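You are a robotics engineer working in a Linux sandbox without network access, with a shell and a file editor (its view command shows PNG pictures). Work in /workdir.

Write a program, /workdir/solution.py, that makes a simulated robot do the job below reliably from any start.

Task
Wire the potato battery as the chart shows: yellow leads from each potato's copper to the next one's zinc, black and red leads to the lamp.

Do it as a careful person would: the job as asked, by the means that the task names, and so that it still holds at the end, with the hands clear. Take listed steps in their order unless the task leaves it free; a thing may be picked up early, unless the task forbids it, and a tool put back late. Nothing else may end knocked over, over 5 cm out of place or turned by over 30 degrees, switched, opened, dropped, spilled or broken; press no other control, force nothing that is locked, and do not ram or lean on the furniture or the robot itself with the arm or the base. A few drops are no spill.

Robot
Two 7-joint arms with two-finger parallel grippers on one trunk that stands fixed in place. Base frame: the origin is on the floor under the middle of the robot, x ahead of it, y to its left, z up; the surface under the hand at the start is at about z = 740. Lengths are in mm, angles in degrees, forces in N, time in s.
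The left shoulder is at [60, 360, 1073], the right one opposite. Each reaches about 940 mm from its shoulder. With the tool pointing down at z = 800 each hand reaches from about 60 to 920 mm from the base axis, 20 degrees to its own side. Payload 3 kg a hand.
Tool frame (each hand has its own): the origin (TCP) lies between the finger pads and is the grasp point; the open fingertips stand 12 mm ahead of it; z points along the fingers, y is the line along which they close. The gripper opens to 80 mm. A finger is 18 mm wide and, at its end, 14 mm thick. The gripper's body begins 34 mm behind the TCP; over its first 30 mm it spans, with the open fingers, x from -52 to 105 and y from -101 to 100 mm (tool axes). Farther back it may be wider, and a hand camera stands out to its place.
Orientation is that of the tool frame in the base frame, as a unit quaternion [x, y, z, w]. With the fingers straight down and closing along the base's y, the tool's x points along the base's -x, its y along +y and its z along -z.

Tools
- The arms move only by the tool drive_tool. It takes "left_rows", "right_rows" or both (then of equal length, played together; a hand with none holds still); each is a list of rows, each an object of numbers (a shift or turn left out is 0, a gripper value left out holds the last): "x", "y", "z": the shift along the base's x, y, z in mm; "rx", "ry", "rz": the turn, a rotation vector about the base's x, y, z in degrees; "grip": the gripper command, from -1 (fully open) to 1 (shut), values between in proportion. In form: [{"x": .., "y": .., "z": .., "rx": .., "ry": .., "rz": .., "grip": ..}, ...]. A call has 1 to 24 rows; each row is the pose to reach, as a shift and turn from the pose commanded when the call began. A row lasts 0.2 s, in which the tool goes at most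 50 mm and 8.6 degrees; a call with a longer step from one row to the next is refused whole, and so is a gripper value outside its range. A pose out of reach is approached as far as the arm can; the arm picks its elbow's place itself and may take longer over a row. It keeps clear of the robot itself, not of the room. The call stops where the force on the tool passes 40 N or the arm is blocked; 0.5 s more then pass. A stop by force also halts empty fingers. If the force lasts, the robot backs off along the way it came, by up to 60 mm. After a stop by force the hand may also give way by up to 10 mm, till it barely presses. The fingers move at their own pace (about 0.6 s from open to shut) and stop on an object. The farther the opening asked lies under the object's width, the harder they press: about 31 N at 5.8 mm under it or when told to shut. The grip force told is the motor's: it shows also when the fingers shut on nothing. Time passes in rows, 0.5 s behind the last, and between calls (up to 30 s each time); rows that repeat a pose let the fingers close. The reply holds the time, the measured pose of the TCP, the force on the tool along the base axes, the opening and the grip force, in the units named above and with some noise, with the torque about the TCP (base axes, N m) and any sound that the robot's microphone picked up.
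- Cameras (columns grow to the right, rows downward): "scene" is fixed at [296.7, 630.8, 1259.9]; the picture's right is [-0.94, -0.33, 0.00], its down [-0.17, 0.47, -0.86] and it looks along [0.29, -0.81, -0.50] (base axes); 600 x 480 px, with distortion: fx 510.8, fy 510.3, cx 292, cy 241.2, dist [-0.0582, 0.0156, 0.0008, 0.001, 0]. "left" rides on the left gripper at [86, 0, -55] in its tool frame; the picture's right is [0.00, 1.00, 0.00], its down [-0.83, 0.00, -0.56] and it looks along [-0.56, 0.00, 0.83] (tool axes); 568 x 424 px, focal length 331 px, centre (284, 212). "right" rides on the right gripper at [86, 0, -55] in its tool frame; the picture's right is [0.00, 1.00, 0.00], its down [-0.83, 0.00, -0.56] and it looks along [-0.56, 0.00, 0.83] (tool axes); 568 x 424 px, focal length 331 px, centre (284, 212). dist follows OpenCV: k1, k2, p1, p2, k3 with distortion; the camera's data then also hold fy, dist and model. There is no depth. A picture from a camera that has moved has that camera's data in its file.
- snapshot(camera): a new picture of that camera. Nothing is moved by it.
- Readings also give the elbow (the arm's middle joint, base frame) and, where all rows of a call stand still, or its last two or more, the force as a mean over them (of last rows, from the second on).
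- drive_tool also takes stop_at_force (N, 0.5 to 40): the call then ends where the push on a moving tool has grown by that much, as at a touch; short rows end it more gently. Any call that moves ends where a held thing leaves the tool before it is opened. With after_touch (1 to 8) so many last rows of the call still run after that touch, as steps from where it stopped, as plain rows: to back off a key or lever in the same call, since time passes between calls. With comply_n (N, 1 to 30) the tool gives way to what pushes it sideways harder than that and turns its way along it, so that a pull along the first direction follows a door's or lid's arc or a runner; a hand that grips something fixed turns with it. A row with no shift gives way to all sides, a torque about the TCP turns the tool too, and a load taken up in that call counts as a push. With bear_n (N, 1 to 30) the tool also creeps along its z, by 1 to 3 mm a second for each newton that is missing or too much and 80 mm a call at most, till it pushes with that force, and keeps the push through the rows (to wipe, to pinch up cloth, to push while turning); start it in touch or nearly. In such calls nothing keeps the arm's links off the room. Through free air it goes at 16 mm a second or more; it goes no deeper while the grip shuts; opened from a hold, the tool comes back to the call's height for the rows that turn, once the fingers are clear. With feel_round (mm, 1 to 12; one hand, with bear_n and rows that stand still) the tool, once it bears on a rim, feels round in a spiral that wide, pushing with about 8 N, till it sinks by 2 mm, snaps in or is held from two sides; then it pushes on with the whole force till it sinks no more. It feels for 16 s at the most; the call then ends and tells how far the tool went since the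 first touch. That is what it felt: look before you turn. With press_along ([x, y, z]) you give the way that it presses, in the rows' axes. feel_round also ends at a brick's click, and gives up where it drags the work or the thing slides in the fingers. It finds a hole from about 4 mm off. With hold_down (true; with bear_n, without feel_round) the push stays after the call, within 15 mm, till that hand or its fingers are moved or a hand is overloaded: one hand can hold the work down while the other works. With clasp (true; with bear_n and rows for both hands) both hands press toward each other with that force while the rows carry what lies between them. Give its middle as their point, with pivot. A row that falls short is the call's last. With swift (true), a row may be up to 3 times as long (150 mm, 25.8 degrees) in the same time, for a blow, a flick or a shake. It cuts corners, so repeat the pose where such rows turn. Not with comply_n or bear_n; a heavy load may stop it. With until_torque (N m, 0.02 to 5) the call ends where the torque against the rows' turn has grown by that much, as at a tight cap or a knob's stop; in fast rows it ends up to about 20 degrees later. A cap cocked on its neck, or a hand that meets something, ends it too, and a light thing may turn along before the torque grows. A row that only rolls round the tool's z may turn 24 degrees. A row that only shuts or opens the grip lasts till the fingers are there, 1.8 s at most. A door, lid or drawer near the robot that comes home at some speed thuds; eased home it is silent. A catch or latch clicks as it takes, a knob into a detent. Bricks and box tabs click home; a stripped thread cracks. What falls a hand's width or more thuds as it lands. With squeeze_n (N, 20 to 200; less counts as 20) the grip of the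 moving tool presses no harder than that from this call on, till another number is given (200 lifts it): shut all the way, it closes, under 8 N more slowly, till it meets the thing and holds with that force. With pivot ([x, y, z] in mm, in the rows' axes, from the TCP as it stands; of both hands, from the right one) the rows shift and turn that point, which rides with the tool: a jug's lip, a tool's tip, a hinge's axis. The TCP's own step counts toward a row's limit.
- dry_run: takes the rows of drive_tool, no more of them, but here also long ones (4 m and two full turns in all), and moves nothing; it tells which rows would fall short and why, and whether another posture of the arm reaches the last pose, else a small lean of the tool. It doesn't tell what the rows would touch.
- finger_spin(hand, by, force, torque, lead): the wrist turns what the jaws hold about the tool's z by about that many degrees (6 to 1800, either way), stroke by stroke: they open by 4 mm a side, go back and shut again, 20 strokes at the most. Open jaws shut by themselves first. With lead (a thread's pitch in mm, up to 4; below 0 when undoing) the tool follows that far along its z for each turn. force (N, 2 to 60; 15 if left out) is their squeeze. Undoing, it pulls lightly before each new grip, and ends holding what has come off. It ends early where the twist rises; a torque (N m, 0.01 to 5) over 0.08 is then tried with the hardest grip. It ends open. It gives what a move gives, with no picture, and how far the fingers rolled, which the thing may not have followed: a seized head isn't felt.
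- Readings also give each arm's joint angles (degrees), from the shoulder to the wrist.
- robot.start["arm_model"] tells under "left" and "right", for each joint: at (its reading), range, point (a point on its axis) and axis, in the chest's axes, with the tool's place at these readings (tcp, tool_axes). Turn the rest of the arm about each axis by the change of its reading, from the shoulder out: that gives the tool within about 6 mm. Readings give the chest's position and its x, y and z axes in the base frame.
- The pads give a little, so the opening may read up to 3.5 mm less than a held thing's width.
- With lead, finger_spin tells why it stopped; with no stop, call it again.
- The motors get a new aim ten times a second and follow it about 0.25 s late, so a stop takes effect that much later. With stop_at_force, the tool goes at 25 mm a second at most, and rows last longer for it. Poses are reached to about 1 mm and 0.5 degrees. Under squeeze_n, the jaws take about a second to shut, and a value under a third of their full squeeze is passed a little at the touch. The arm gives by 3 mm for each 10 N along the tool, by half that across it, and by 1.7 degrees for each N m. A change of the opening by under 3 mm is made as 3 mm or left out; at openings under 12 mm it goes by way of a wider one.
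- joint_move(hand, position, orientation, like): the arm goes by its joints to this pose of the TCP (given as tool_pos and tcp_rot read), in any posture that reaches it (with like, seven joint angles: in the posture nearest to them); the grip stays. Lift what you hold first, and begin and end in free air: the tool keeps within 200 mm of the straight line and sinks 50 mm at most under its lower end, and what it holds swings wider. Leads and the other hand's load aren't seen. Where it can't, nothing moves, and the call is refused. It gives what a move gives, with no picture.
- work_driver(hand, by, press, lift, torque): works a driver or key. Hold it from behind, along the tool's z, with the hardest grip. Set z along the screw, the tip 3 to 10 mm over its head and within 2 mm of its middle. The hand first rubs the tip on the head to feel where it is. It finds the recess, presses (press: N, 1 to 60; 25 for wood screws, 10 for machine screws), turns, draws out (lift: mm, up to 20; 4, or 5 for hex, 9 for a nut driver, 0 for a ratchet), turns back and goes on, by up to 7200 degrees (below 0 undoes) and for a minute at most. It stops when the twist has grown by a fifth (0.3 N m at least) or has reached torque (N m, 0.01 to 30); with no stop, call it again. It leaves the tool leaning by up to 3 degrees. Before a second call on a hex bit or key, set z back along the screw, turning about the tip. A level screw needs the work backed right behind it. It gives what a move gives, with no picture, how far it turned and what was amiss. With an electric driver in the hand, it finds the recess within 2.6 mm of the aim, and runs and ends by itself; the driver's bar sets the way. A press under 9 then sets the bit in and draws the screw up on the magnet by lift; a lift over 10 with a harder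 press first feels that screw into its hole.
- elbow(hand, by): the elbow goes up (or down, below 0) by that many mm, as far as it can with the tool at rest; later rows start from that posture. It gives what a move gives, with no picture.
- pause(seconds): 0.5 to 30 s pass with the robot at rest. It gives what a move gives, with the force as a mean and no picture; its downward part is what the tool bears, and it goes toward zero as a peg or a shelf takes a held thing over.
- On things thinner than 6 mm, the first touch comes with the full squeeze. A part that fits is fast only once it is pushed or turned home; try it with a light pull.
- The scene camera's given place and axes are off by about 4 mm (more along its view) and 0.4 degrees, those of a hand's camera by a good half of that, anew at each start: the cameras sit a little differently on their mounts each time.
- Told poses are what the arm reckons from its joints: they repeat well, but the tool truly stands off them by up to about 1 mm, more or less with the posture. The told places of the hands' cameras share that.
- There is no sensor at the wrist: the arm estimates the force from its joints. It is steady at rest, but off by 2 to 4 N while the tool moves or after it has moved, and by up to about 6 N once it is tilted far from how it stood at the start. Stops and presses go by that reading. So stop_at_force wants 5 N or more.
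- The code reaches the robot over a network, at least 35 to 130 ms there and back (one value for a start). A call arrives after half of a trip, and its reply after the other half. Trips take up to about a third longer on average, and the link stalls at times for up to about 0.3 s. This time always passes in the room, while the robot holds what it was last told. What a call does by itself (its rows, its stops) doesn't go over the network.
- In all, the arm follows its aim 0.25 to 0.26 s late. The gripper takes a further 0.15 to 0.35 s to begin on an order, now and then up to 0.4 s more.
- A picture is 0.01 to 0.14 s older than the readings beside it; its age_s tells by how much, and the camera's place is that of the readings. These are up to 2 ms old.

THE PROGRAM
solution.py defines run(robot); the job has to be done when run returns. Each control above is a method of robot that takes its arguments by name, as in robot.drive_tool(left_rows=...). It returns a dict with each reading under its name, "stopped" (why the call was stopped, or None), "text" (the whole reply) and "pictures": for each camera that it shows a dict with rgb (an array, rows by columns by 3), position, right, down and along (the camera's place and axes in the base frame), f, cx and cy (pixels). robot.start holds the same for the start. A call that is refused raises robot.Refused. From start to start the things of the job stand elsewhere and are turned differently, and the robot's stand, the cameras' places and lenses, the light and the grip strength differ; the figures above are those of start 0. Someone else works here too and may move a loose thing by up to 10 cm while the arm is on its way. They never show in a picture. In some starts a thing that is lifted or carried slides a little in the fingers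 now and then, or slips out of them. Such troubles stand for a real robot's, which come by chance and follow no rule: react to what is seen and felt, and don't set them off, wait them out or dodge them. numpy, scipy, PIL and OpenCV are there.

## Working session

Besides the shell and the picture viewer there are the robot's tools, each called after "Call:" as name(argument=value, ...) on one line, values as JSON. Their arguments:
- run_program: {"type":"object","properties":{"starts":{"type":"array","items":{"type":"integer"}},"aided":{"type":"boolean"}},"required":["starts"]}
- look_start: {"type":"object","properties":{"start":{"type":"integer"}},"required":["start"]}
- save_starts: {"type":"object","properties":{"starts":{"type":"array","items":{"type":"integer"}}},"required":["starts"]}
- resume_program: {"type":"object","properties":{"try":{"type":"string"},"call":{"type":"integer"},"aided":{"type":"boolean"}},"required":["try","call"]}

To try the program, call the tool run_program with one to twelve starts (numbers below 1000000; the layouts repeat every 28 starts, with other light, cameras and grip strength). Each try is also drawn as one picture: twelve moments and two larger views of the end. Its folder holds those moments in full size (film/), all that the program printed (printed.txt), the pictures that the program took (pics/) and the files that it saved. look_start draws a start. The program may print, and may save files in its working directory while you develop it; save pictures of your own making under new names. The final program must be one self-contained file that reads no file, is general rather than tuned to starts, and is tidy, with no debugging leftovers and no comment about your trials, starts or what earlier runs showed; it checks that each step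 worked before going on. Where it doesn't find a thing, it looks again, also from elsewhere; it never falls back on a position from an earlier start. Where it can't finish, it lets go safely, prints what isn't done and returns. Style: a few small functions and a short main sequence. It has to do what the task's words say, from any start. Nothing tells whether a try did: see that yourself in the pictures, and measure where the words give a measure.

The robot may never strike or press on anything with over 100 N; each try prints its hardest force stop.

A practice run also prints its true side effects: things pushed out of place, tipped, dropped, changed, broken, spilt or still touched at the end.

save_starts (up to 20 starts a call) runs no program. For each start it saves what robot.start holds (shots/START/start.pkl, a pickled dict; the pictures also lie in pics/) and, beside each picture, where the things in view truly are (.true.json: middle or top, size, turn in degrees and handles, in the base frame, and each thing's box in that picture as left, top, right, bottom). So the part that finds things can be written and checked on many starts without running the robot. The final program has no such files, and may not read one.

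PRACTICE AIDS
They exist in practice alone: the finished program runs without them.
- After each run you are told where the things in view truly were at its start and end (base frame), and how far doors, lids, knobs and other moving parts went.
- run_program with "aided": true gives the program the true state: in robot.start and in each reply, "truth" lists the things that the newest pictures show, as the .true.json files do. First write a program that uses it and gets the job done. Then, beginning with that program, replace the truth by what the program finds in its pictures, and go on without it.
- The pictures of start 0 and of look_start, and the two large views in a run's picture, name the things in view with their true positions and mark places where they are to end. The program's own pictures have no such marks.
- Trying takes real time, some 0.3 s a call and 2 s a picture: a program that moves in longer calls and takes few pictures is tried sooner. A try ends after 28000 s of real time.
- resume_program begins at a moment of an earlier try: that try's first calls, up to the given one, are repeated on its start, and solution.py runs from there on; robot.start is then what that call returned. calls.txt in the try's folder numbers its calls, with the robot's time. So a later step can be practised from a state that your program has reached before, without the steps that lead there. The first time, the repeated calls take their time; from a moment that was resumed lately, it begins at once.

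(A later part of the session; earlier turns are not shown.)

```bash
cd /workdir && cat src/55_hanging.py src/60_layout.py src/70_grasp.py src/75_take.py
```

```text
# ---------------------------------------------------------------- what hangs in the air

def hanging_cord(pictures, colour, top):
    """Points along the cord of one colour that hangs from a point; the pictures look along y."""
    maps, found = [cord_map(picture, colour) for picture in pictures], []
    for picture, image in zip(pictures, maps):
        rays = picture.ray(crest_pixels(image))[:, None]
        points = picture.eye + rays * (top[1] + np.arange(-90.0, 90)[:, None] - picture.eye[1]) / rays[..., 1:2]
        score = np.min([other.lookup(seen, points) for other, seen in zip(pictures, maps)], 0)
        score *= (np.abs(points[..., 0] - top[0]) < 90) & (np.abs(points[..., 2] - top[2] + 190) < 160)
        found.append(points[np.arange(len(points)), score.argmax(1)][score.max(1) > 0.45])
    return thin_out(np.concatenate(found))


def hanging_plugs(pictures, cord, kinds):
    """The plugs at a hanging cord's lower ends, the lowest first."""
    ends = [point for point, group in zip(cord, cKDTree(cord).query_ball_point(cord, 9.0)) if point[2] <= cord[group, 2].min()]
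    plugs = []
    for end, kind in itertools.product(sorted(ends, key=lambda point: point[2])[:5], kinds):
        plug = fit_plug(pictures, kind, end - 20 * Z, -Z, 6.0, 0.35)
        if plug.score > 0.62:
            plugs.append(plug)
    distinct = [plug for plug in plugs if all(np.linalg.norm(plug.middle - other.middle) > 10 or other.score <= plug.score for other in plugs)]
    return sorted(distinct, key=lambda plug: plug.middle[2])


def strip_direction(pictures, plug):
    """The direction of a copper strip's width, from how wide it looks in each picture."""
    first = unit(np.cross(plug.axis, X))
    options = np.array([turn(plug.axis, roll) @ first for roll in range(0, 180, 2)])
    offsets, misfit = np.arange(-7, 7.1, 0.2), 0
    for picture in pictures:
        across = unit(np.cross(plug.axis, plug.middle - picture.eye))
        profile = picture.lookup(picture.log, plug.at(BODY / 2 + np.arange(7.0, 13.5))[:, None] + offsets[:, None] * across).mean(0)
        facing = np.abs(options @ across)
        halves = 3.6 * facing + 0.6 * np.sqrt(1 - facing ** 2)
        misfit = misfit + np.array([min(band_misfit(profile, offsets - shift, half) for shift in np.arange(-1, 1.1, 0.25)) for half in halves])
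    return options[misfit.argmin()]


def band_misfit(profile, offsets, half):
    """How badly a band of one colour between two other colours explains a colour profile."""
    left, right = (1 / (1 + np.exp((half - side * offsets) / 0.2)) for side in (-1, 1))
    model = np.column_stack([left, right, 1 - left - right])
    return np.linalg.lstsq(model, profile, rcond=None)[1].sum() / (profile.var(0).sum() + 0.01)


# ---------------------------------------------------------------- what lies on the table

def survey(rig, middle):
    """Overlapping pictures of the whole table, taken by both hands."""
    pictures = []
    for row, (x, lean) in enumerate(((-200, 20), (-110, 15), (-20, 28))):
        for column in range(4)[::(-1) ** row]:
            goals = {}
            for hand, first in (("left", 455), ("right", 25)):
                eye = middle + [x, first - 135 * min(column, 3 - (hand == "left")) - 45 * (row % 2), 275]
                goals[hand] = rig.within_reach(hand, viewpoint(eye, eye + turn(Y, -lean) @ -Z, -X))
            rig.move(goals)
            pictures += [rig.look(hand) for hand in HANDS if column < 3 or hand == "right"]
    return pictures


def directions(points):
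    """Each cord point's direction, and whether the cord runs evenly on both sides of it."""
    along, even = np.zeros((len(points), 3)), np.zeros(len(points), bool)
    for i, group in enumerate(cKDTree(points).query_ball_point(points, 11.0)):
        middle = points[group].mean(0)
        spread, axes = np.linalg.eigh((points[group] - middle).T @ (points[group] - middle))
        along[i] = axes[:, 2]
        even[i] = spread[2] > 0.88 * (spread.sum() + 1) and np.linalg.norm(points[i] - middle) < 2.5
    return along, even


class Layout:
    """The cords and plugs that a survey shows."""

    def __init__(self, pictures, scenery):
        self.pictures, self.scenery, self.plugs = pictures, scenery, []
        self.cords = {colour: trace_cords(pictures, scenery, colour) for colour in COLOURS}
        self.find_racked()
        for kind in ("copper", "red", "black"):
            self.find_lying(kind)

    def views(self, point):
        return sorted((p for p in self.pictures if self.scenery.shows(p, point)), key=lambda p: np.linalg.norm(p.eye - point))[:6]

    def is_new(self, point):
        return len(self.views(point)) > 1 and all(np.linalg.norm(point - plug.middle) > 11 for plug in self.plugs)

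    def standing(self, hole, kind):
        """The upright plug in or over a hole that fits the pictures best."""
        middles = hole + box_points((-1.5, 0, 1.5), (-1.5, 0, 1.5), BODY / 2 + np.arange(-2.0, 16))
        scores = likeness(self.views(hole + BODY * Z) or self.pictures, kind, middles, np.tile(-Z, (len(middles), 1)), 1.2)
        return Plug(kind, middles[scores.argmax()], -Z, scores.max())

    def find_racked(self):
        for hole in self.scenery.rack_holes:
            plug = max((self.standing(hole, kind) for kind in ("copper", "red", "black", "zinc")), key=lambda plug: plug.score)
            if plug.score > 0.6:
                self.plugs.append(self.with_cord(plug, [-1]))

    def find_lying(self, kind):
        maps = [blob_map(picture, kind, 330) for picture in self.pictures]
        peaks = [np.argwhere((image >= cv2.dilate(image, np.ones((11, 11)))) & (image > 0.55))[:, ::-1] for image in maps]
        points, scores = sweep(self.pictures, maps, peaks, self.scenery, np.arange(5.0, 75, 2), 0)
        tried = []
        for point in points[np.argsort(-scores)][:np.sum(scores > 0.45)]:
            if len(tried) < 16 and all(np.linalg.norm(point - other) > 8 for other in tried) and self.is_new(point):
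                tried.append(point)
                plug = fit_plug(self.views(point), kind, point, np.zeros(3), 2.0, 1.0)
                if plug.score > (0.87 if kind == "black" else 0.8) and abs(plug.axis[2]) < 0.8 and self.is_new(plug.middle):
                    self.plugs.append(self.with_cord(plug, (-1, 1)))

    def with_cord(self, plug, ends):
        """The plug, turned so that its cord is behind it, with the cord's colour noted."""
        def evidence(colour, end):
            stub = np.mean([p.lookup(cv2.dilate(cord_map(p, colour), np.ones((3, 3))), plug.at(end * np.array([22.0, 25.0, 28.0])))
                            for p in self.views(plug.middle)])
            beyond = np.sum(np.linalg.norm(self.cords[colour] - plug.at(end * 45.0), axis=1) < 14)
            return stub * (0.4 + 0.6 * min(beyond / 4, 1))

        colours = ["yellow", LAMP_LEAD[plug.kind]] if plug.kind in LAMP_LEAD else [plug.kind]
        plug.colour, end = max(itertools.product(colours, ends), key=lambda option: evidence(*option))
        if len(colours) > 1 and evidence(plug.colour, end) < 0.1:
            plug.colour = None
        plug.axis = -end * plug.axis
        return plug

    def busyness(self, points):
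        """How much the pictures vary round each point; bare surfaces are even."""
        seen = np.array([np.where(self.scenery.shows(p, points), p.lookup(edge_map(p), points), np.inf) for p in self.pictures])
        return np.minimum(np.sort(seen, 0)[1], 1.0)


@kept
def edge_map(picture):
    smooth = cv2.GaussianBlur(picture.log, (0, 0), 1.0)
    return cv2.morphologyEx(smooth, cv2.MORPH_GRADIENT, np.ones((5, 5))).max(2)


# ---------------------------------------------------------------- choosing a grasp

HOUSING = np.r_[box_points((-19, 0, 19), np.linspace(-97, 97, 17), [-34]), box_points((-24, 24), (-100, 0, 100), [-100]),
                box_points((-50, -36), (-16, 0, 16), (-50, -85)), box_points((70, 86, 103), (-13, 0, 13), [-44]),
                box_points((35, 52), [0], [-65]), box_points((-44, 44), (-30, 30), (-110, -200))]


def finger_points(opening):
    half = np.r_[box_points((-9, 0, 9), opening / 2 + np.array([0, 7, 14]), [12]), box_points((-9, 9), [opening / 2 + 14], [-8]),
                 box_points((-9, 9), [opening / 2 + 21], [-17]), box_points((-9, 9), [opening / 2 + 27], [-27])]
    return np.r_[half, half * [1, -1, 1], box_points((-9, 9), [0], [12])]


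class Grasp:
    """A way to take a lead: by a plug, or else by its cord at the target point."""

    def __init__(self, target, plug, position, R, opening, cost):
        self.target, self.plug, self.position, self.R, self.opening, self.cost = target, plug, position, R, opening, cost


class GraspFinder:
    """Tries hand poses round the plugs and cords of a layout against the scenery."""
    TILTS = [(turn(Y, pitch) @ turn(X, lean), 0.4 * abs(pitch) + 0.7 * abs(lean))
             for pitch in (0, -8, 8, -20, 20) for lean in (0, -4, 4, -10, 10, -20, 20)]

    def __init__(self, layout, seated):
        self.layout, self.scenery, self.seated = layout, layout.scenery, np.reshape(seated, (-1, 3))
        heights = self.scenery.with_posts(list(self.seated + (BODY + 22) * Z) + [plug.middle + 8 * Z for plug in layout.plugs if plug.axis[2] < -0.8])
        self.tight, self.wide = (cv2.dilate(heights, cv2.getStructuringElement(cv2.MORPH_ELLIPSE, (size, size))) for size in (3, 7))
        self.bare = cv2.dilate(self.scenery.heights, np.ones((2, 2)))
        self.loose = [plug for plug in layout.plugs if all(np.linalg.norm(plug.at(BODY / 2) - hole) > 12 for hole in self.seated)]

    def poses(self, target, along, plug):
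        """The best free pose for each way of turning the hand round a target."""
        standing = abs(along[2]) > 0.8
        heading = np.degrees(np.arctan2(along[1], along[0]))
        for skew in (range(-75, 91, 15) if standing else (0, -25, 25, -45, 45)):
            off = 0 if standing else np.radians(abs(skew))
            opening = 18 * np.tan(off) + (13 if plug else 3) / np.cos(off) + (8 if plug else 10)
            tilts = self.TILTS[:1] if standing else self.TILTS
            depths = [7] if standing else (3, 6.3, 8) if plug else (6, 8.5, 10.6)
            for side in (0, 180):
                level = frame(-Z, turn(Z, heading + skew + side) @ X)
                Rs = np.array([level @ M for M, _ in tilts for _ in depths])
                places = target - Rs[:, :, 2] * np.tile(depths, len(tilts))[:, None]
                fingers = self.clearance(places, Rs, finger_points(opening), self.bare if standing else self.tight)
                housing = self.clearance(places, Rs, HOUSING, self.wide)
                costs = np.array([cost + 1.5 * rank for _, cost in tilts for rank in range(len(depths))]) + 35 * off
                costs = np.where((fingers > -0.4) & (housing > 1), costs + 2 * np.maximum(6 - housing, 0), np.inf)
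                best = costs.argmin()
                if np.isfinite(costs[best]):
                    yield Grasp(target, plug, places[best], Rs[best], opening, costs[best])

    def clearance(self, places, Rs, points, heights):
        points = places[:, None] + points @ Rs.transpose(0, 2, 1)
        return (points[..., 2] - self.scenery.height(points, heights)).min(1)

    def resting(self, point, radius):
        """The point, set onto the surface where it is nearly on it."""
        floor = self.scenery.height(point) + radius
        return np.r_[point[:2], floor if point[2] < floor + 1.5 else point[2]]

    def plug_grasps(self, colour):
        for plug in self.loose:
            if plug.colour == colour:
                for grasp in self.poses(self.resting(plug.middle, RADIUS), plug.axis, plug):
                    grasp.cost -= 150 * (plug.axis[2] < -0.8)
                    yield grasp

    def cord_grasps(self, colour):
        points = self.layout.cords[colour]
        along, even = directions(points)
        to_end = cord_distance(points, [plug.at(-24) for plug in self.loose if plug.colour == colour])
        to_wired = cord_distance(points, self.seated + (BODY + SLEEVE + 6) * Z)
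        usable = np.flatnonzero(even & (np.abs(along[:, 2]) < 0.7) & (to_wired > 200))
        for i in usable[np.unique(points[usable] // 8, axis=0, return_index=True)[1]]:
            target = self.resting(points[i], 1.5)
            from_end = min(to_end[i], abs(CORD - to_end[i])) if np.isfinite(to_end[i]) else 90
            for grasp in self.poses(target, along[i], None):
                grasp.cost += 30 + 0.7 * max(from_end - 50, 0) + 10 * (target[2] < self.scenery.height(target) + 3)
                yield grasp

    def crowding(self, grasp):
        """What else would come between or under the fingers."""
        def count(points, reach):
            x, y, z = np.abs((points - grasp.position) @ grasp.R - [0, 0, -20]).T
            return np.sum((x < 11) & (y < grasp.opening / 2 + reach) & (z < 34))

        cords = np.concatenate(list(self.layout.cords.values()))
        own = np.linalg.norm(cords - grasp.target, axis=1) < (8 if grasp.plug else 0)
        if not grasp.plug:
            own = cord_distance(cords, [grasp.target], 4.5) < 20
        plugs = np.reshape([plug.at(np.arange(-18.0, 31, 4)) for plug in self.loose if plug is not grasp.plug], (-1, 3))
        soles = grasp.position + box_points((-6, 0, 6), np.outer((-1, 1), grasp.opening / 2 + np.array([4, 11])).ravel(), [10]) @ grasp.R.T
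        busy = np.clip(self.layout.busyness(soles) / 0.2 - 1, 0, 1).mean()
        return 70 * (count(cords[~own], 0) > 1) + 25 * (count(cords[~own], 14) > 1) + 300 * (count(plugs, 19) > 0) + 50 * busy

    def urgency(self, target):
        """Leads near the potatoes get harder to take as the plugs go in, so they come first."""
        x, y, _ = self.scenery.board.local(target)
        return 0 if abs(y) > 235 or x > 190 else 70 if x > 60 else 50 if x > -110 else 15

    def grasps(self, colour, failures):
        """The grasps for a lead of one colour, best first; places where one failed come late."""
        found = list(self.plug_grasps(colour)) + list(self.cord_grasps(colour))
        for grasp in found:
            grasp.cost += sum(90 * (np.linalg.norm(grasp.target - place) < 15) for place in failures) - self.urgency(grasp.target)
        found = sorted(found, key=lambda grasp: grasp.cost)[:400]
        for grasp in found:
            grasp.cost += self.crowding(grasp)
        return sorted(found, key=lambda grasp: grasp.cost)


def cord_distance(points, ends, reach=7.0):
    """Each point's distance along the cords from the nearest of the ends."""
    gaps, nearest = cKDTree(points).query(np.reshape(ends, (-1, 3)))
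    if not np.any(gaps < 14):
        return np.full(len(points), np.inf)
    return csgraph.dijkstra(links(points, reach), indices=nearest[gaps < 14], min_only=True)


# ---------------------------------------------------------------- getting ready

def rest(hand):
    return np.array([450.0, 420 * SIDE[hand], 1100]), frame(-Z, -X)


def find_board(rig):
    """The middle of the potatoes, looked for from one place after another."""
    for shift in ([0, 0, 0], [100, 0, 30], [0, 150, 30], [0, -150, 30], [-80, 0, 30]):
        eyes = {"left": np.array([430.0, 100, 1160]) + shift, "right": np.array([430.0, -260, 1160]) + shift}
        rig.move({hand: viewpoint(eye, eye + [110, -40 * SIDE[hand], -420], -X) for hand, eye in eyes.items()})
        middle = rough_board([rig.look(hand) for hand in HANDS])
        if middle is not None:
            return middle
    raise Setback("the board was not seen")


def circle_board(rig, hand, middle):
    """Pictures of the potatoes from several sides, for the camera's calibration."""
    side, pictures = SIDE[hand], []
    rig.move({OTHER[hand]: rest(OTHER[hand])})
    for bearing, radius in ((120, 60), (75, 170), (30, 30), (140, 40), (215, 150)):
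        outward, target = turn(Z, side * bearing) @ X, middle + 30 * side * Y
        rig.move({hand: rig.within_reach(hand, viewpoint(target + radius * outward + 230 * Z, target + 20 * outward, outward))})
        pictures.append(rig.look(hand))
    return pictures


def get_ready(rig):
    """Calibrates the cameras and maps what stands on the table."""
    middle = find_board(rig)
    overview = survey(rig, middle)
    pictures = overview + [picture for hand in HANDS for picture in circle_board(rig, hand, middle)]
    board, rig.correction = calibrate(pictures, middle)
    rig.tint = {hand: tint_of([p for p in pictures if p.hand == hand], board) for hand in HANDS}
    for picture in pictures:
        picture.tint = rig.tint[picture.hand]
    return Scenery(board, overview)


# ---------------------------------------------------------------- taking a lead up

def way_to(rig, scenery, hand, position, R):
    """The stations on the way from rest to a pose over the table: the hand turns well clear of chart and wall."""
    above = np.r_[position[:2], scenery.table + 320]
    clear = above - X * max(scenery.board.local(above)[0] - 70, 0)
    return [rig.within_reach(hand, (clear, R)), rig.within_reach(hand, (above, R)), (position + 70 * Z, R), (position, R)]


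def can_go(rig, hand, stations):
    joints, pose = rig.joints(hand), rig.aim[hand]
    for goal in stations:
        _, joints, room = rig.arms[hand].plan(joints, pose, goal)
        pose = goal
        if room < 4:
            return False
    return True


def choose_grasp(rig, scenery, grasps, preferred):
    """The best grasp that one of the arms can make."""
    options = [(grasp.cost + 20 * (hand not in preferred) + max(stretch - 740, 0), grasp, hand)
               for grasp in grasps for hand in HANDS if (stretch := rig.stretch(hand, (grasp.position, grasp.R))) < 790]
    for _, grasp, hand in sorted(options, key=lambda option: option[0])[:80]:
        if can_go(rig, hand, way_to(rig, scenery, hand, grasp.position, grasp.R)):
            return grasp, hand
    raise Setback("no way was found to take hold of a lead")


def creep(rig, hand, goal, step, limit):
    """Goes straight to a point in short steps; tells whether it got there without meeting a force."""
    position, R = rig.aim[hand]
    count = int(np.linalg.norm(goal - position) / step) + 1
    for part in np.array_split(np.linspace(position, goal, count + 1)[1:], (count - 1) // 24 + 1):
        if rig.drive({hand: [(point, R) for point in part]}, stop_at_force=limit):
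            return False
    return True


def still_there(picture, grasp, colour):
    """Whether a close picture shows the plug or the cord where the survey had it."""
    if grasp.plug:
        return picture.lookup(plug_map(picture, grasp.plug.kind), grasp.plug.at(np.array([-8.0, 0, 8]))).mean() > 0.3
    return picture.lookup(cv2.dilate(cord_map(picture, colour), np.ones((11, 11))), grasp.target) > 0.3


def take(rig, scenery, hand, grasp, colour):
    """Closes a hand on a lead and lifts it till it hangs free."""
    rig.grip(hand, grasp.opening)
    for station in way_to(rig, scenery, hand, grasp.position, grasp.R)[:-1]:
        rig.move({hand: station})
    if not still_there(rig.look(hand), grasp, colour):
        raise Setback("the lead is no longer where it was seen")
    if creep(rig, hand, grasp.position + 8 * Z, 20, 8):
        creep(rig, hand, grasp.position - (0 if grasp.plug else 0.7) * Z, 1.0, 18)
    if rig.state["stopped"]:
        rep(rig, hand, 'down %s' % (rig.pose(hand)[0] - grasp.position))  # dev
        raise Setback("the hand met something above the lead")
    width = rig.grip(hand, 0)
    if grasp.plug and not 8 < width < 16:
        rig.grip(hand, grasp.opening)
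        raise Setback(f"the fingers missed the plug (they are {width} mm apart)")
    lift(rig, scenery, hand)


def lift(rig, scenery, hand):
    """Raises a lead gently; one that is caught somewhere is set down again."""
    position, R = rig.aim[hand]
    x, y, _ = scenery.board.local(position)
    top = scenery.board.point([np.clip(x, -120, 110), y, 400 - POTATO_TOP])
    for goal in (position + 60 * Z, rig.within_reach(hand, (top, R))[0]):
        if not creep(rig, hand, goal, 20, 7):
            rep(rig, hand, 'lift')  # dev
            rig.look(hand)  # dev
            for station in (position + 60 * Z, position + 25 * Z):
                creep(rig, hand, station, 20, 10)
            rig.grip(hand, 24)
            raise Setback("the lead got caught or slipped as it was lifted")
        rig.look(hand)  # dev


def park(rig, scenery, hand, layout):
    """Lays the lead in a hand out straight on the emptiest strip at that hand's end of the table."""
    things = scenery.board.local(np.concatenate(list(layout.cords.values())))
    strips = np.arange(380, 461, 10) if hand == "left" else np.arange(-320, -401, -10)
    y = min(strips, key=lambda y: np.exp(-((things[:, 1] - y) / 35) ** 2).sum())
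    hold_up(rig, scenery, hand)
    R = rest(hand)[1]
    for x, height in ((-110, 480), (-110, 310), (0, 150)):
        rig.move({hand: (scenery.board.point([x, y, height - POTATO_TOP]), R)}, 25)
    creep(rig, hand, rig.within_reach(hand, (scenery.board.point([130, y, 45 - POTATO_TOP]), R))[0], 20, 8)
    rig.grip(hand, 40)
```

```bash
cd /workdir && cat src/80_pass.py src/85_insert.py src/95_main.py
```

```text
# ---------------------------------------------------------------- passing a lead between the hands

def hang_point(scenery, hand):
    return np.array([np.clip(scenery.board.middle[0] + 40, 510, 580), 70 * SIDE[hand], scenery.table + 590])


def sideways(hand, pitch=0.0):
    """Tool axes that point at the other hand's side, pitched down, with the camera underneath."""
    return turn(X, SIDE[hand] * pitch) @ frame(-SIDE[hand] * Y, -Z)


def upright(hand, scenery):
    """Tool axes for plugging in: fingers down, the camera on the far side from the other hand."""
    return scenery.board.R @ frame(-Z, SIDE[hand] * Y)


def hold_up(rig, scenery, hand, R=None):
    """Lets the lead in a hand hang free over the middle of the table."""
    position, now = rig.aim[hand]
    R = level_with(now[:, 2], -Z) @ now if R is None else R
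    if position[2] < scenery.table + 480:
        rig.move({hand: rig.within_reach(hand, (np.r_[position[:2], scenery.table + 500], R))}, 30)
    rig.move({hand: (hang_point(scenery, hand), R)}, 30)


def look_across(rig, hand, target, back, spread):
    """Three pictures of what hangs at a target, from side by side."""
    pictures = []
    for aside in (0, -spread, spread):
        rig.move({hand: (target + back * SIDE[hand] * Y + aside * X, sideways(hand))})
        pictures.append(rig.look(hand))
    return pictures


def find_hanging(rig, hand, colour, kinds):
    """The lowest plug of the lead that hangs from the other hand."""
    top = rig.aim[OTHER[hand]][0]
    for below, back in ((290, 220), (230, 170)):
        pictures = look_across(rig, hand, top - below * Z, back, 70)
        plugs = hanging_plugs(pictures, hanging_cord(pictures, colour, top), kinds)
        note(rig, 'hang', *[v for p in plugs for v in (p.kind, p.score, (p.middle - top).round(), round(angle(p.axis, -Z)))])  # dev
        if plugs:
            drops = [top[2] - plug.middle[2] for plug in plugs] + [0]
            if not 140 < drops[0] < CORD + 75 or drops[1] > max(min(drops[0] - 20, CORD + 80 - drops[0]), 80):
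                raise Setback("no plug hangs clear of the rest")
            return plugs[0]
    raise Setback("no plug was seen hanging")


def side_grip(hand, plug):
    """Tool axes for taking a hanging plug from the side."""
    ahead = -SIDE[hand] * Y
    return frame(ahead - plug.axis * (ahead @ plug.axis), plug.axis)


def best_spin(rig, hand, plug):
    """How far the other hand should turn the hanging plug for an easy grasp, with a strip edge-on."""
    def cost(spin):
        turned = plug.in_room((np.zeros(3), turn(Z, spin)))
        R = side_grip(hand, turned)
        askew, rise, roll = np.degrees(np.arcsin([abs(turned.strip @ R[:, 1]), R[2, 2], abs(R[2, 1])]))
        return 0.3 * askew + 2 * max(askew - 25, 0) + max(rise - 15, 0) + 0.5 * max(roll - 25, 0) + 0.1 * abs(spin) + 10 * (spin != 0)

    holder = OTHER[hand]
    position, R = rig.aim[holder]
    spins = sorted(range(-180, 180, 5), key=cost)
    return next((spin for spin in spins if rig.plan(holder, (position, turn(Z, spin) @ R))[2] > 6), 0)


def look_closely(rig, hand, plug):
    pictures = look_across(rig, hand, plug.middle, 75, 45)
    rough = fit_plug(pictures, plug.kind, plug.middle, unit(plug.axis - 0.5 * Z), 4.0, 0.3)
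    plug = sharpen(pictures, rough)
    if plug.kind == "copper":
        plug.strip = strip_direction(pictures, plug)
    note(rig, 'near', plug.kind, rough.score, plug.score, plug.axis, plug.strip, true_error(rig, plug))  # dev
    if rough.score < 0.6:
        raise LostFromSight("the hanging plug was lost from sight")
    return plug


def present(rig, hand, plug):
    """Has the hanging plug turned to suit the hand; returns it as seen from close by."""
    holder = OTHER[hand]
    for tries_left in (3, 2, 1, 0):
        plug = look_closely(rig, hand, plug)
        spin = best_spin(rig, hand, plug)
        if not spin or not tries_left:
            return plug
        note(rig, 'spin', spin)  # dev
        top, R = rig.aim[holder]
        rig.move({hand: (plug.middle + 130 * SIDE[hand] * Y, sideways(hand))})
        for part, rise in ((0.5, 15), (1, 0)):
            M = turn(Z, part * spin)
            rig.move({holder: (plug.middle + M @ (top - plug.middle) + rise * Z, M @ R)})
        rig.wait(1.5)
        plug = Plug(plug.kind, plug.middle, M @ plug.axis)


def check_hold(rig, hand, held):
    """The plug in a hand as it sits now, in the tool's axes."""
    rig.mark = ('own', hand)  # dev
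    held = fit_held(rig.look(hand), rig.pose(hand), held)
    note(rig, 'hold', hand, rig.width(hand), held.score, held.middle, held.axis[[0, 2]], true_error(rig, held.in_room(rig.pose(hand)), rig.pose(hand)[1]))  # dev
    if not rig.has_plug(hand):
        raise Setback("the plug slipped from the fingers")
    return held


def catch(rig, hand, colour, kinds):
    """Takes the lowest hanging plug from the side, at its shoulder; returns it in the tool's axes."""
    for _ in range(4):
        rig.grip(hand, 80)
        try:
            plug = present(rig, hand, find_hanging(rig, hand, colour, kinds))
        except LostFromSight:
            continue
        R, shoulder = side_grip(hand, plug), plug.at(BODY / 2 + 0.5)
        rig.move({hand: (shoulder - 60 * R[:, 2], R)})
        rig.grip(hand, 32)
        rig.move({hand: (shoulder, R)}, 15)
        rig.grip(hand, 0)
        if rig.has_plug(hand):
            peek(rig, hand, 'caught')  # dev
            return plug.in_tool((shoulder, R))
        note(rig, 'recatch', rig.width(hand))  # dev
        rig.grip(hand, 40)
        rig.move({hand: (shoulder - 80 * R[:, 2], R)})
    raise Setback("the hanging plug could not be caught")


def swing_round(rig, hand, height, offset, other_R):
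    """The hand that has caught a plug tips over and goes to a height, while the other comes round to an offset from it."""
    holder = OTHER[hand]
    position, above = rig.aim[hand][0], rig.aim[holder][0] - rig.aim[hand][0]
    spans = np.linalg.norm(above), np.linalg.norm(offset)
    halfway = unit(unit(above) + unit(offset)) * min(0.8 * spans[0], spans[1])
    for part, apart in ((0.25, (halfway + 0.8 * above) * 0.55), (0.55, halfway), (1, offset)):
        station = position + part * (height - position[2]) * Z
        rig.move({hand: (station, sideways(hand, V_PITCH * part)), holder: (station + apart, other_R)}, 30)
        if not rig.has_plug(hand):
            raise Setback("the plug slipped from the fingers")


def take_over(rig, scenery, hand):
    """The other hand lowers its end of the lead, lets go and draws back."""
    holder = OTHER[hand]
    span = 0.78 * np.linalg.norm(rig.aim[holder][0] - rig.aim[hand][0])
    apart = np.clip(span, 135, 175)
    swing_round(rig, hand, scenery.table + 520, apart * SIDE[holder] * Y - np.sqrt(max(span ** 2 - apart ** 2, 0)) * Z, rig.aim[holder][1])
    rig.grip(holder, 50)
    rig.shift(holder, (260 - apart) * SIDE[holder] * Y + 50 * Z)


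def hand_over(rig, hand, held):
    """Takes the plug from the other hand, from behind and along its axis; returns it in the tool's axes."""
    giver = OTHER[hand]
    for _ in range(3):
        peek(rig, giver, 'giver')  # dev
        plug, (cosine, _, sine) = held.in_room(rig.pose(giver)), held.axis
        R = frame(plug.axis, -rig.pose(giver)[1][:, 2])
        goal = plug.at(-12 - (held.middle[0] + 10.5 + 9 * abs(sine)) / cosine)
        if np.linalg.norm(goal - plug.middle) > 17 or cosine < 0.8:
            raise Setback("the plug has slid too far in the fingers")
        rig.move({hand: (goal - 150 * R[:, 2], R)})
        rig.grip(hand, 36)
        for aside in (-40, 40, 0): rig.move({hand: (goal - 60 * R[:, 2] + aside * R[:, 1], R)}); peek(rig, hand, 'before', giver)  # dev
        note(rig, 'prior', true_error(rig, plug, rig.pose(giver)[1]))  # dev
        rig.move({hand: (goal - 50 * R[:, 2], R)})
        rig.move({hand: (goal, R)}, 10)
        rig.grip(hand, 0)
        if rig.has_plug(hand):
            taken = plug.in_tool(rig.pose(hand))
            rig.grip(giver, 36)
            rig.shift(giver, 20 * R[:, 2] - 70 * rig.aim[giver][1][:, 2], 20)
            p0, G = rig.aim[giver]  # dev
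            for by in ((0, 0, 0), (0, -45, 0), (0, 45, 0), (-45, 0, 0)): rig.move({giver: (p0 + G @ by, G)}); peek(rig, giver, 'after', hand)  # dev
            rig.shift(giver, 190 * SIDE[giver] * Y)
            return check_hold(rig, hand, taken)
        note(rig, 'regrip', rig.width(hand))  # dev
        rig.look(hand)  # dev
        rig.grip(hand, 36)
        rig.move({hand: (goal - 150 * R[:, 2], R)}, 20)
    raise Setback("the plug could not be handed over")


# ---------------------------------------------------------------- plugging in

TRIES = [(0, 0, 0), (0, 0, 0), (0, 0, 16), (0, 0, -16), (1.5, 0, 0), (-1.5, 0, 0), (0, 1.5, 0), (0, -1.5, 0), (0, 0, 32), (0, 0, -32)]


def plumb(hand, scenery, held):
    """Tool axes that set the held plug upright, with its strip along the slits."""
    R = upright(hand, scenery)
    R = level_with(R @ held.axis, -Z) @ R
    across, along, _ = R @ held.strip @ scenery.board.R
    return turn(Z, np.degrees(np.arctan(across / (along + 1e-9)))) @ R


def steer(rig, hand, position, R):
    """Goes to a pose and takes out what the joints' friction leaves of the error."""
    rig.move({hand: (position, R)}, 8)
    for _ in range(3):
        error = (position - rig.pose(hand)[0]) * [1, 1, 0]
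        if np.linalg.norm(error) > 0.45:
            rig.shift(hand, error)


def sight(rig, hand, scenery, held, hole):
    """Hovers over a hole; returns the held plug and the hole as the hand's camera sees them."""
    for _ in range(3):
        R = plumb(hand, scenery, held)
        rig.move({hand: (hole + 14 * Z - R @ held.at(REACH), R)}, 15)
        before, held = held, check_hold(rig, hand, held)
        if angle(before.axis, held.axis) < 3 and np.linalg.norm(before.middle - held.middle) < 3:
            break
    find, hover = find_hole if scenery.board.local(hole)[1] < 150 else find_socket, rig.aim[hand][0]
    for aside, rise in ((0, 0), (10, 6), (-10, 6), (0, 20)):
        rig.move({hand: (hover + aside * R[:, 1] + rise * Z, R)})
        picture = rig.look(hand)
        pixel = find(picture, hole, 3.5)
        note(rig, 'sight', None if pixel is None else (picture.on_level(pixel, hole[2]) - hole) @ R)  # dev
        if pixel is not None:
            return held, picture.on_level(pixel, hole[2])
    return held, hole + held.middle[1] * R[:, 1]


def enters(rig, hand, touch, R):
    """Presses the tip lightly down from where it touches; tells whether it sinks in."""
    steer(rig, hand, touch + 3 * Z, R)
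    above, free, sunk = rig.aim[hand][0], rig.force(hand), 0
    for depths in ((5, 7, 9), (11,), (13,), (15,), (17,), (19,)):
        rig.drive({hand: [(above - depth * Z, R) for depth in depths + depths[-1:]]})
        sunk, push = touch[2] - rig.pose(hand)[0][2], (rig.force(hand) - free)[2]
        note(rig, 'probe', depths[-1] - 3, sunk, rig.force(hand) - free)  # dev
        if not 2.5 < sunk < 7 or push > 17:
            break
    return sunk >= 7


def push_home(rig, hand, limit):
    """Pushes straight down, giving way sideways; tells whether the plug was heard to snap in."""
    for _ in range(14):
        position, R = rig.aim[hand]
        rig.drive({hand: [(position + 0.15 * rig.force(hand) * [1, 1, 0] - 2 * Z, R)] * 2})
        snapped = "snap" in rig.state["text"]
        if snapped or rig.force(hand)[2] > limit:
            break
    note(rig, 'push', snapped, rig.pose(hand)[0][2], rig.force(hand))  # dev
    rig.move({hand: (rig.pose(hand)[0], R)})
    return snapped


def press_sleeve(rig, hand, scenery, hole):
    """Sets the fingertips round the sleeve and presses on the plug's back."""
    rig.grip(hand, 22)
    rig.shift(hand, (hole[2] + BODY + 26 - rig.aim[hand][0][2]) * Z, 10)
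    rig.move({hand: (hole + (BODY + 26) * Z, level_with(rig.aim[hand][1][:, 2], -Z) @ rig.aim[hand][1])}, 10)
    rig.grip(hand, 8)
    return push_home(rig, hand, 34)


def find_way_in(rig, hand, scenery, held, hole):
    """Gets the tip into the hole. Where it stands on the rim instead, that shows just where the tip is."""
    tip = held.at(REACH)
    for ahead, aside, spin in TRIES:
        R = turn(Z, spin * (held.kind == "copper")) @ plumb(hand, scenery, held)
        if enters(rig, hand, hole + R @ ([ahead, aside, 0] - tip), R):
            return
        picture, pose = rig.look(hand), rig.pose(hand)
        held = check_hold(rig, hand, held)
        tip = held.at(REACH)
        felt = (picture.on_level(picture.project(pose[0] + pose[1] @ tip), hole[2]) - pose[0]) @ pose[1]
        note(rig, 'felt', felt - tip, (pose[0] + pose[1] @ felt - hole) @ pose[1])  # dev
        tip = felt if np.linalg.norm(felt - tip) < 3.5 else tip
        rig.move({hand: (pose[0] + 6 * Z, pose[1])})
        if abs(held.axis[0]) > 0.4:
            break
    raise Setback("the plug did not enter its hole")


def plug_in(rig, hand, scenery, held, hole):
    """Pushes the plug that a hand holds just above a hole into it, lets go and rises."""
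    held, hole = sight(rig, hand, scenery, held, hole)
    find_way_in(rig, hand, scenery, held, hole)
    snapped = push_home(rig, hand, 23) or press_sleeve(rig, hand, scenery, hole)
    rig.grip(hand, 24)
    rig.shift(hand, 70 * Z, 20)
    rig.look(hand)  # dev
    if not snapped:
        raise Setback("the plug did not snap in")


def carry_to(rig, scenery, hand, hole, partner=None):
    """Brings the held plug to just above a hole; the partner hand keeps its offset."""
    R = upright(hand, scenery)
    for rise, step in ((130, 35), (20, 20)):
        goals = {hand: (hole + (GRIP_APART + TIP + rise) * Z, R)}
        if partner:
            goals[partner] = beside(rig, partner, goals[hand][0])
        rig.move(goals, step)


def beside(rig, helper, position):
    """Where the helper holds a lead's second plug while the first is plugged in."""
    return rig.within_reach(helper, (position + 150 * SIDE[helper] * Y + 130 * Z, sideways(helper, V_PITCH)))


# ---------------------------------------------------------------- the job

class Job:
    """The wiring, with what is known of its state."""

    def __init__(self, rig, scenery):
        self.rig, self.scenery = rig, scenery
        self.holes = {name: scenery.board.point(local) for name, local in HOLES.items()}
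        self.home, self.loose, self.failures = set(), set(), []
        self.layout, self.tethered, self.setbacks = None, False, 0

    def look_round(self):
        """Surveys the table and checks which holes have a plug in them."""
        rig = self.rig
        rig.tag = 'survey%d' % (len(self.home) // 2 + 10 * self.setbacks)  # dev
        self.layout, self.loose = Layout(survey(rig, self.scenery.board.middle), self.scenery), set()
        rig.move({hand: rest(hand) for hand in HANDS})
        for kind, name in (end for _, ends in LEADS for end in ends.items()):
            plug = self.layout.standing(self.holes[name], kind)
            proud = plug.at(BODY / 2)[2] - self.holes[name][2]
            if name in self.home or plug.score > 0.55: note(rig, 'stands', name, plug.score, proud)  # dev
            if plug.score < 0.4 or (plug.score > 0.6 and proud > 3.5):
                self.home.discard(name)
            if plug.score > 0.6 and name not in self.home:
                self.loose.add(name)

    def open_leads(self):
        return [(colour, ends) for colour, ends in LEADS if not self.home.issuperset(ends.values())]

    def inserters(self, ends):
        """The hands that reach both holes with ease, or else the one that reaches them best."""
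        def stretch(hand):
            return max(self.rig.stretch(hand, (self.holes[name] + 40 * Z, upright(hand, self.scenery))) for name in ends.values())

        return [hand for hand in HANDS if stretch(hand) < EASY_REACH - 25] or [min(HANDS, key=stretch)]

    def fetch(self, colour, ends):
        """Takes a lead off the table; returns the hand that then has one of its plugs along its axis, and the plug."""
        rig, scenery, inserters = self.rig, self.scenery, self.inserters(ends)
        seated = [self.holes[name] for name in self.home | self.loose]
        grasp, holder = choose_grasp(rig, scenery, GraspFinder(self.layout, seated).grasps(colour, self.failures), inserters)
        note(rig, 'GRASP', colour, holder, inserters, grasp.plug and grasp.plug.kind, scenery.board.local(grasp.target).round(), grasp.cost)  # dev
        self.failures.append(grasp.target)
        take(rig, scenery, holder, grasp, colour)
        while True:
            hold_up(rig, scenery, holder)
            holder = OTHER[holder]
            held = catch(rig, holder, colour, list(ends))
            take_over(rig, scenery, holder)
            if OTHER[holder] in inserters:
                return OTHER[holder], hand_over(rig, OTHER[holder], held)

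    def seat(self, hand, held, name, partner=None):
        carry_to(self.rig, self.scenery, hand, self.holes[name], partner)
        self.tethered = True
        plug_in(self.rig, hand, self.scenery, held, self.holes[name])
        self.home.add(name)
        note(self.rig, 'SEATED', name)  # dev

    def seat_both(self, hand, first, colour, ends):
        """The other hand catches the lead's second plug and keeps it ready while the first goes in."""
        rig, scenery, helper = self.rig, self.scenery, OTHER[hand]
        hold_up(rig, scenery, hand, upright(hand, scenery))
        second = catch(rig, helper, colour, [kind for kind in ends if kind != first.kind])
        swing_round(rig, helper, scenery.table + 380, 150 * SIDE[hand] * Y - 130 * Z, upright(hand, scenery))
        self.seat(hand, first, ends[first.kind], helper)
        rig.shift(hand, 130 * Z + 20 * SIDE[hand] * Y)
        self.seat(hand, hand_over(rig, hand, second), ends[second.kind])

    def wire(self, colour, ends):
        """Wires one lead. One that is partly plugged in is taken by a standing plug."""
        self.tethered = False
        self.rig.tag = 'lead%d' % (len(self.home) // 2 + 10 * self.setbacks)  # dev
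        self.seat_both(*self.fetch(colour, ends), colour, ends)

    def let_go(self):
        """Sets down whatever the hands hold: close to the board if it is plugged in, else at the table's end."""
        rig = self.rig
        shut = sorted((hand for hand in HANDS if rig.shut[hand]), key=lambda hand: (rig.has_plug(hand), rig.pose(hand)[0][2]))
        for hand in shut[::-1] if self.tethered else []:
            position = rig.pose(hand)[0]
            creep(rig, hand, np.r_[position[:2], min(position[2], self.scenery.table + 120)], 20, 8)
            rig.grip(hand, 30)
        if shut and not self.tethered:
            if len(shut) == 2:
                rig.grip(shut[0], 40)
                rig.shift(shut[0], -70 * rig.aim[shut[0]][1][:, 2], 20)
            withdraw(rig, self.scenery, OTHER[shut[-1]])
            park(rig, self.scenery, shut[-1], self.layout)

    def clear_hands(self):
        for hand in sorted(HANDS, key=lambda hand: -self.rig.pose(hand)[0][2]):
            withdraw(self.rig, self.scenery, hand)
            self.rig.grip(hand, 80)


def withdraw(rig, scenery, hand):
    """Takes an empty hand up and out to its resting place."""
    try:
        position, R = rig.pose(hand)
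        above = rig.within_reach(hand, (np.r_[position[:2], max(position[2], scenery.table + 300)], R))[0]
        for station in (position + min(above[2] - position[2], 70) * Z, above, np.r_[rest(hand)[0][:2], above[2]]):
            rig.move({hand: (station, R)})
        rig.move({hand: rest(hand)})
    except Setback as trouble:
        note(rig, 'WITHDRAW', hand, trouble)  # dev
        position, R = rest(hand)
        rig.state = rig.robot.joint_move(hand=hand, position=position.tolist(), orientation=Rotation.from_matrix(R).as_quat().tolist(),
                                         like=np.degrees(rig.arms[hand].zero).tolist())
        rig.aim[hand] = rig.pose(hand)


def attempt(rig, step, *arguments):
    """Runs a step; tells whether it worked."""
    try:
        step(*arguments)
        return True
    except (Setback, rig.robot.Refused) as trouble:
        print(f"{rig.state['t']:.0f} s: {trouble}")
        note(rig, 'SETBACK', trouble)  # dev
        return False


def work(job):
    """Wires lead after lead till a survey shows all plugs in their holes."""
    rig = job.rig
    while job.setbacks < PATIENCE:
        if len(job.home) >= 4 or len(job.home) % 2 or job.setbacks > 2: return  # dev
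        looked = attempt(rig, job.look_round)
        if looked and not job.open_leads():
            return
        if not (looked and attempt(rig, job.wire, *job.open_leads()[0])):
            job.setbacks += 1
            rig.tag = 'undo%d' % job.setbacks  # dev
            for hand in HANDS: rig.look(hand)  # dev
            attempt(rig, job.let_go)
        attempt(rig, job.clear_hands)


def run(robot):
    rig = Rig(robot)
    record(rig)  # dev
    rig.tag = 'ready'  # dev
    job = Job(rig, get_ready(rig))
    save_state(rig, job.scenery)  # dev
    if int(robot.start['left_tool_pos'][0] * 10) % 3 == 0: LEADS.reverse()  # dev
    work(job)
    LEADS[:] = [] if True else LEADS  # dev
    for colour, ends in job.open_leads():
        print(f"Not done: the {colour} lead between", " and ".join(ends.values()))
    note(rig, 'END', len(job.home), job.setbacks)  # dev
```

```bash
cd /workdir && cat devlib.py data.py sm.py vi.py ho.py t22.py t20.py mon.sh; nproc; free -m
```

```text
import glob,pickle,sys,time
for _f in sorted(glob.glob('/workdir/src/*.py')): exec(compile(open(_f).read(),_f,'exec'))
np.set_printoptions(precision=2,suppress=True,linewidth=170)
class _R:
    def __init__(s,r,start): s.__dict__['r']=r; s.__dict__['start']=start
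    def __getattr__(s,k): return getattr(s.r,k)
def resumed(robot):
    S=pickle.load(open('/workdir/shots/0/start.pkl','rb'))
    rig=Rig(_R(robot,S)); rig.wait(.5); rig.aim={h:rig.pose(h) for h in HANDS}; return rig
def rep(rig,h,tag=''):
    o=rig.state; note(rig,tag,h,'t',o['t'],(o['stopped'] or '')[:40],o[h+'_tool_pos'],'F',o[h+'_contact_force'],'w',o[h+'_grip_width'],[l[:150] for l in o['text'].split('\n') if 'sound' in l or 'felt' in l or 'heard' in l or 'short' in l])
def truth(rig,cam,name='plug'):
    return [t for t in rig.robot.snapshot(camera=cam).get('truth',[]) if name in t['name']]
def record(rig):
    """logs each picture's meta data (and truth) in order"""
    log=[]; rig.tag=''
    def look(hand):
        o=rig.robot.snapshot(camera=hand); d=o['pictures'][hand]
        log.append(dict(hand=hand,width=rig.width(hand),corr=rig.correction[hand],tint=rig.tint[hand],truth=o.get('truth'),tag=rig.tag,mark=rig.__dict__.pop('mark',None),t=rig.state['t'],poses={h:rig.pose(h) for h in HANDS}))
        rig.truth=o.get('truth'); rig.nlook=len(log)-1
        with open('looks.pkl','ab') as f: pickle.dump(log[-1],f)
        log[-1]=None
        return Picture(d,hand,rig.pose(hand),rig.width(hand),rig.correction[hand],rig.tint[hand])
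    rig.look=look
def save_state(rig,sc): pickle.dump((rig.correction,rig.tint,sc.board.middle,sc.board.R,{k:v for k,v in sc.__dict__.items() if k!="board"}),open("state.pkl","wb"))
def load_state(run,rig=None):
    c,t,m,R,d=pickle.load(open(run+"/state.pkl","rb")); sc=Scenery.__new__(Scenery); sc.__dict__.update(d); sc.board=Board(m); sc.board.R=R
    if rig: rig.correction,rig.tint=c,t
    return sc
def _fmt(v):
    if isinstance(v,np.ndarray): return '['+' '.join(_fmt(x) for x in v)+']'
    if isinstance(v,(float,np.floating)): return ('%.2f'%v if abs(v)<1.5 else '%.1f'%v).rstrip('0').rstrip('.')
    return str(v)
def note(rig,*a):
    with open('notes.txt','a') as f: print('%4.0f'%rig.state['t'],'#%d'%getattr(rig,'nlook',0),*[_fmt(v) for v in a],file=f)
    if a[0] in ('END',): print(*a,rig.state['t'])
def true_error(rig,plug,R=np.eye(3)):
    T=[t for t in (rig.truth or []) if 'plug' in t['name'] and np.linalg.norm(t['centre']-plug.middle)<30]
    if not T: return ''
    t=min(T,key=lambda t:np.linalg.norm(t['centre']-plug.middle)); s=''
    if plug.kind=='copper' and t['tilt']<12: s=' yaw %d/%d'%(np.degrees(np.arctan2(plug.strip[1],plug.strip[0]))%180,t['yaw']%180)
    return 'err'+_fmt(((plug.at(5.5)-t['centre'])@R).round(1))+' tilt %d/%d'%(angle(plug.axis,-Z),t['tilt'])+s
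def peek(rig,hand,what,holder=None):
    rig.mark=(what,holder or hand); rig.look(hand)
from devlib import *
from io_ import load
import os
def load_survey(run):
    f=run+'/cal.pkl'
    pics=[Picture(load(f),'left' if 'left' in f else 'right',80,np.zeros(6),USUAL_TINT) for f in sorted(glob.glob(run+'/pics/*.png')) if '000_' not in f and 'scene' not in f]
    if not os.path.exists(f):
        b,c=calibrate(pics,rough_board(pics[:2])); pickle.dump((b.middle,rotvec(b.R)[2],c),open(f,'wb'))
    m,y,c=pickle.load(open(f,'rb')); b=Board(m,y)
    for p in pics: p.correct(c[p.hand])
    for h in HANDS:
        t=tint_of([p for p in pics if p.hand==h],b)
        for p in pics:
            if p.hand==h: p.balance(t)
    return b,pics
def rgb(p): return np.ascontiguousarray(p.rgb[...,::-1])
RUNS=sorted(glob.glob('/workdir/runs/01[01]_start*'),key=lambda r:int(r.split('start')[1]))
def read_log(run):
    f=open(run+'/looks.pkl','rb'); log=[]
    try:
        while True: log.append(pickle.load(f))
    except (EOFError,pickle.UnpicklingError): pass
    return log[0] if isinstance(log[0],list) else log
def load_run(run,tag=None,idx=None):
    """pictures of a recorded run, each with .meta"""
    log=read_log(run); files=sorted([f for f in glob.glob(run+'/pics/*.png') if not os.path.basename(f).startswith('000_')],key=lambda f:int(os.path.basename(f).split('_')[0]))[-len(log):]
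    out=[]; cal=pickle.load(open(run+'/state.pkl','rb')) if os.path.exists(run+'/state.pkl') else None
    for i,(f,m) in enumerate(zip(files,log)):
        m['i']=i
        if idx is not None and i not in idx: continue
        if tag is None or (tag(m['tag']) if callable(tag) else m['tag']==tag):
            p=Picture(load(f),m['hand'],m['poses'][m['hand']],m['width'],cal[0][m['hand']] if cal else m['corr'],cal[1][m['hand']] if cal else m['tint']); p.meta=m; p.file=f; out.append(p)
    return out
import sys,glob,re
# sm.py run-prefix [starts]: compact summary of notes
for r in sorted(glob.glob('runs/%s_start*'%sys.argv[1]),key=lambda r:int(r.split('start')[1])):
    if sys.argv[2:] and r.split('start')[1] not in sys.argv[2:]: continue
    out=[];felt=0;blind=0
    try: lines=open(r+'/notes.txt').read().split('\n')
    except FileNotFoundError: continue
    for l in lines:
        w=l.split()
        if len(w)<3: continue
        k=w[2]
        if k=='GRASP': out.append('\n  %s%s %s %s %s %s'%(w[0],w[1],w[3],w[4][0],re.search(r"\] (\S+) \[",l).group(1)[:3],l[l.rindex('['):]))
        elif k in('felt','miss'): felt+=1
        elif k=='sight' and w[3]=='None': blind+=1
        elif k=='push' and w[3]=='False': out.append('nosnap')
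        elif k=='SEATED': out.append(w[3]+('(%dmiss)'%felt if felt else '')+('(%dblind)'%blind if blind else '')); felt=blind=0
        elif k in('SETBACK','STOP','WITHDRAW','END','SLID') or k.isupper(): out.append('[%s%s %s]'%(w[0],w[1],' '.join(w[2:])[:90])); felt=blind=0
        elif k in('recatch','regrip','lift','down'): out.append(k+w[1])
    print(r.split('/')[1],' '.join(out))
from vw import *
# vi.py run cols scale i j a-b ...   (look indices as in notes.txt)
idx=[k for a in sys.argv[4:] for k in (range(int(a.split('-')[0]),int(a.split('-')[1])+1) if '-' in a else [int(a)])]
ims=[]
for p in load_run('runs/'+sys.argv[1],idx=set(idx)):
    i=cv2.resize(rgb(p),None,fx=float(sys.argv[3]),fy=float(sys.argv[3]),interpolation=cv2.INTER_AREA); cv2.putText(i,'#%d %s %d'%(p.meta['i'],p.hand,p.meta['t']),(4,14),0,.45,(0,255,0),1); ims.append(i)
cv2.imwrite('view/a.png',tile(ims,int(sys.argv[2])))
from t10 import *
def handovers(prefix='021'):
    """groups of pictures round each hand-over"""
    for r in sorted(glob.glob('runs/%s_start*'%prefix)):
        log=read_log(r); marks=[m.get('mark') for m in log]; notes=open(r+'/notes.txt').read().split('\n')
        for i,m in enumerate(marks):
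            if m and m[0]=='giver' and i+8<len(log) and marks[i+4] and marks[i+4][0]=='after':
                j=i+9; seat=[l for l in notes if 'SEATED' in l and int(l.split()[1][1:])>i]
                hand=marks[i+4][1]; own=[]
                while j<len(log) and not(marks[j] and marks[j][0]=='giver') and log[j]['tag']==log[i]['tag'] and len(own)<2:
                    if marks[j]==('own',hand): own.append(j)
                    j+=1
                P={p.meta['i']:p for p in load_run(r,idx=set(range(i,i+9))|set(own))}
                def tr(p,h):
                    pos,R=p.meta['poses'][h]; T=[t for t in p.meta['truth'] or [] if 'plug' in t['name'] and np.linalg.norm(t['centre']-pos)<28]
                    return T and dict(T[0],c=(T[0]['centre']-pos)@R,R=R)
                ts=[t for k in [i+4,i+5,i+6,i+7,i+8]+own[:1] if (t:=tr(P[k],hand))]; tg=[t for k in range(i,i+4) if (t:=tr(P[k],OTHER[hand]))]
                warm=P[i+8].warm[335:350,278:290].mean(); ye=P[i+8].yellow[335:350,278:290].mean(); li=P[i+8].light[335:350,278:290].mean()
                kind=ts[0]['name'].split()[0] if ts else ('copper' if ye>.3 else 'red' if warm>.4 else 'zinc' if li>4.2 else 'black')
                yield dict(name=r.split('start')[1]+'#%d'%i,hand=hand,kind=kind,giver=P[i],before=[P[k] for k in range(i+1,i+4)],after=[P[k] for k in range(i+4,i+8)],own=[P[k] for k in [i+8]+own],ts=ts,tg=tg)
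def err(pl,ts):
    if not ts: return np.full(4,np.nan)
    return np.r_[pl.at(5.5)-np.mean([t['c'] for t in ts],0),np.mean([angle(t['R']@pl.axis,-Z)-t['tilt'] for t in ts if t['tilt']>20] or [np.nan])]
def crop(p,pl,k=4,r=(36,50)):
    u,v=p.project(pl.at(5)).astype(int); u=np.clip(u,r[0],568-r[0]); v=np.clip(v,r[1],424-r[1]); return overlay(p,pl,(u-r[0],v-r[1],u+r[0],v+r[1]),k)
def stat(name,E): E=np.array(E); print(name,len(E),'mean',np.nanmean(E,0),'sd',np.nanstd(E,0),'max',np.nanmax(np.abs(E),0))
from ho import *
def deg(v): return round((np.degrees(np.arctan2(v[1],v[0]))+90)%180-90)
def strip2(views,plug):
    first=unit(X-plug.axis*plug.axis[0]); rolls=np.arange(-90,90,2); options=np.array([turn(plug.axis,r)@first for r in rolls]); offsets=np.arange(-7,7.1,.2); M=[]
    for p,pose in views:
        q=plug.in_room(pose); across=unit(np.cross(q.axis,q.middle-p.eye))
        prof=p.lookup(p.log,q.at(13+np.arange(7.,13.5))[:,None]+offsets[:,None]*across).mean(0); facing=np.abs(options@pose[1].T@across)
        halves=3.6*facing+.6*np.sqrt(1-facing**2); M.append([min(band_misfit(prof,offsets-s,h) for s in np.arange(-1,1.1,.25)) for h in halves])
    return rolls,np.array(M)
ims=[];H=[]
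for h in handovers():
    if h['kind']!='copper': continue
    hand=h['hand']; gp=h['giver'].pose
    rp=h['after'][0].meta['poses'][hand]; n=Plug(h['kind'],np.array([0,0,9.]),Z); g=n.in_room(rp); a=sharpen(h['after'],fit_plug(h['after'],g.kind,g.middle,g.axis,3.,.15)).in_tool(rp)
    V=[(p,p.meta['poses'][hand]) for p in h['after']+h['own']]; rolls,M=strip2(V,a)
    t=[t for t in h['ts'] if t['tilt']<12]; tru=deg(turn(Z,t[0]['yaw'])@X@t[0]['R']) if t else None
    print(h['name'],tru,'after3',rolls[M[:3].sum(0).argmin()],'after4',rolls[M[:4].sum(0).argmin()],'all',rolls[M.sum(0).argmin()],'each',[abs(rolls[m.argmin()]) for m in M[[0,3,4,5]]],M.min(1).round(2))
    for p,pose in V[:6]:
        u,v=p.project(a.in_room(pose).at(20)).astype(int); ims.append(cv2.resize(rgb(p)[v-26:v+26,u-16:u+16],None,fx=3,fy=3,interpolation=cv2.INTER_CUBIC))
cv2.imwrite('view/a.png',tile(ims,18))
from ho import *
E={k:[] for k in('before','after','rough','own')}; ims=[]
for h in handovers():
    hand=h['hand']; gp=h['giver'].pose; rp=h['own'][0].pose
    g=Plug(h['kind'],np.array([-13.5,0,0]),X).in_room(gp); b=sharpen(h['before'],fit_plug(h['before'],g.kind,g.middle,g.axis,3.,.15))
    rp=h['after'][0].meta['poses'][hand]; n=Plug(h['kind'],np.array([0,0,9.]),Z); g=n.in_room(rp); ro=fit_plug(h['after'],g.kind,g.middle,g.axis,3.,.15); a=sharpen(h['after'],ro)
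    o=fit_held(h['own'][0],h['own'][0].pose,n)
    E['before'].append(err(b.in_tool(gp),h['tg'])); E['after'].append(err(a.in_tool(rp),h['ts'])); E['rough'].append(err(ro.in_tool(rp),h['ts'])); E['own'].append(err(o,h['ts']))
    print(h['name'],h['kind'][:3],*[E[k][-1].round(1) for k in ('before','after','own')],round(b.score,2),round(a.score,2))
    if len(ims)<24: ims+=[crop(p,b,2) for p in h['before'][::2]]+[crop(p,a,2) for p in h['after']]
for k in E: stat(k,E[k])
cv2.imwrite('view/a.png',tile(ims,6))
#!/bin/bash
2
               total        used        free      shared  buff/cache   available
Mem:            3984         284        3784          13          79        3700
Swap:              0           0           0
```

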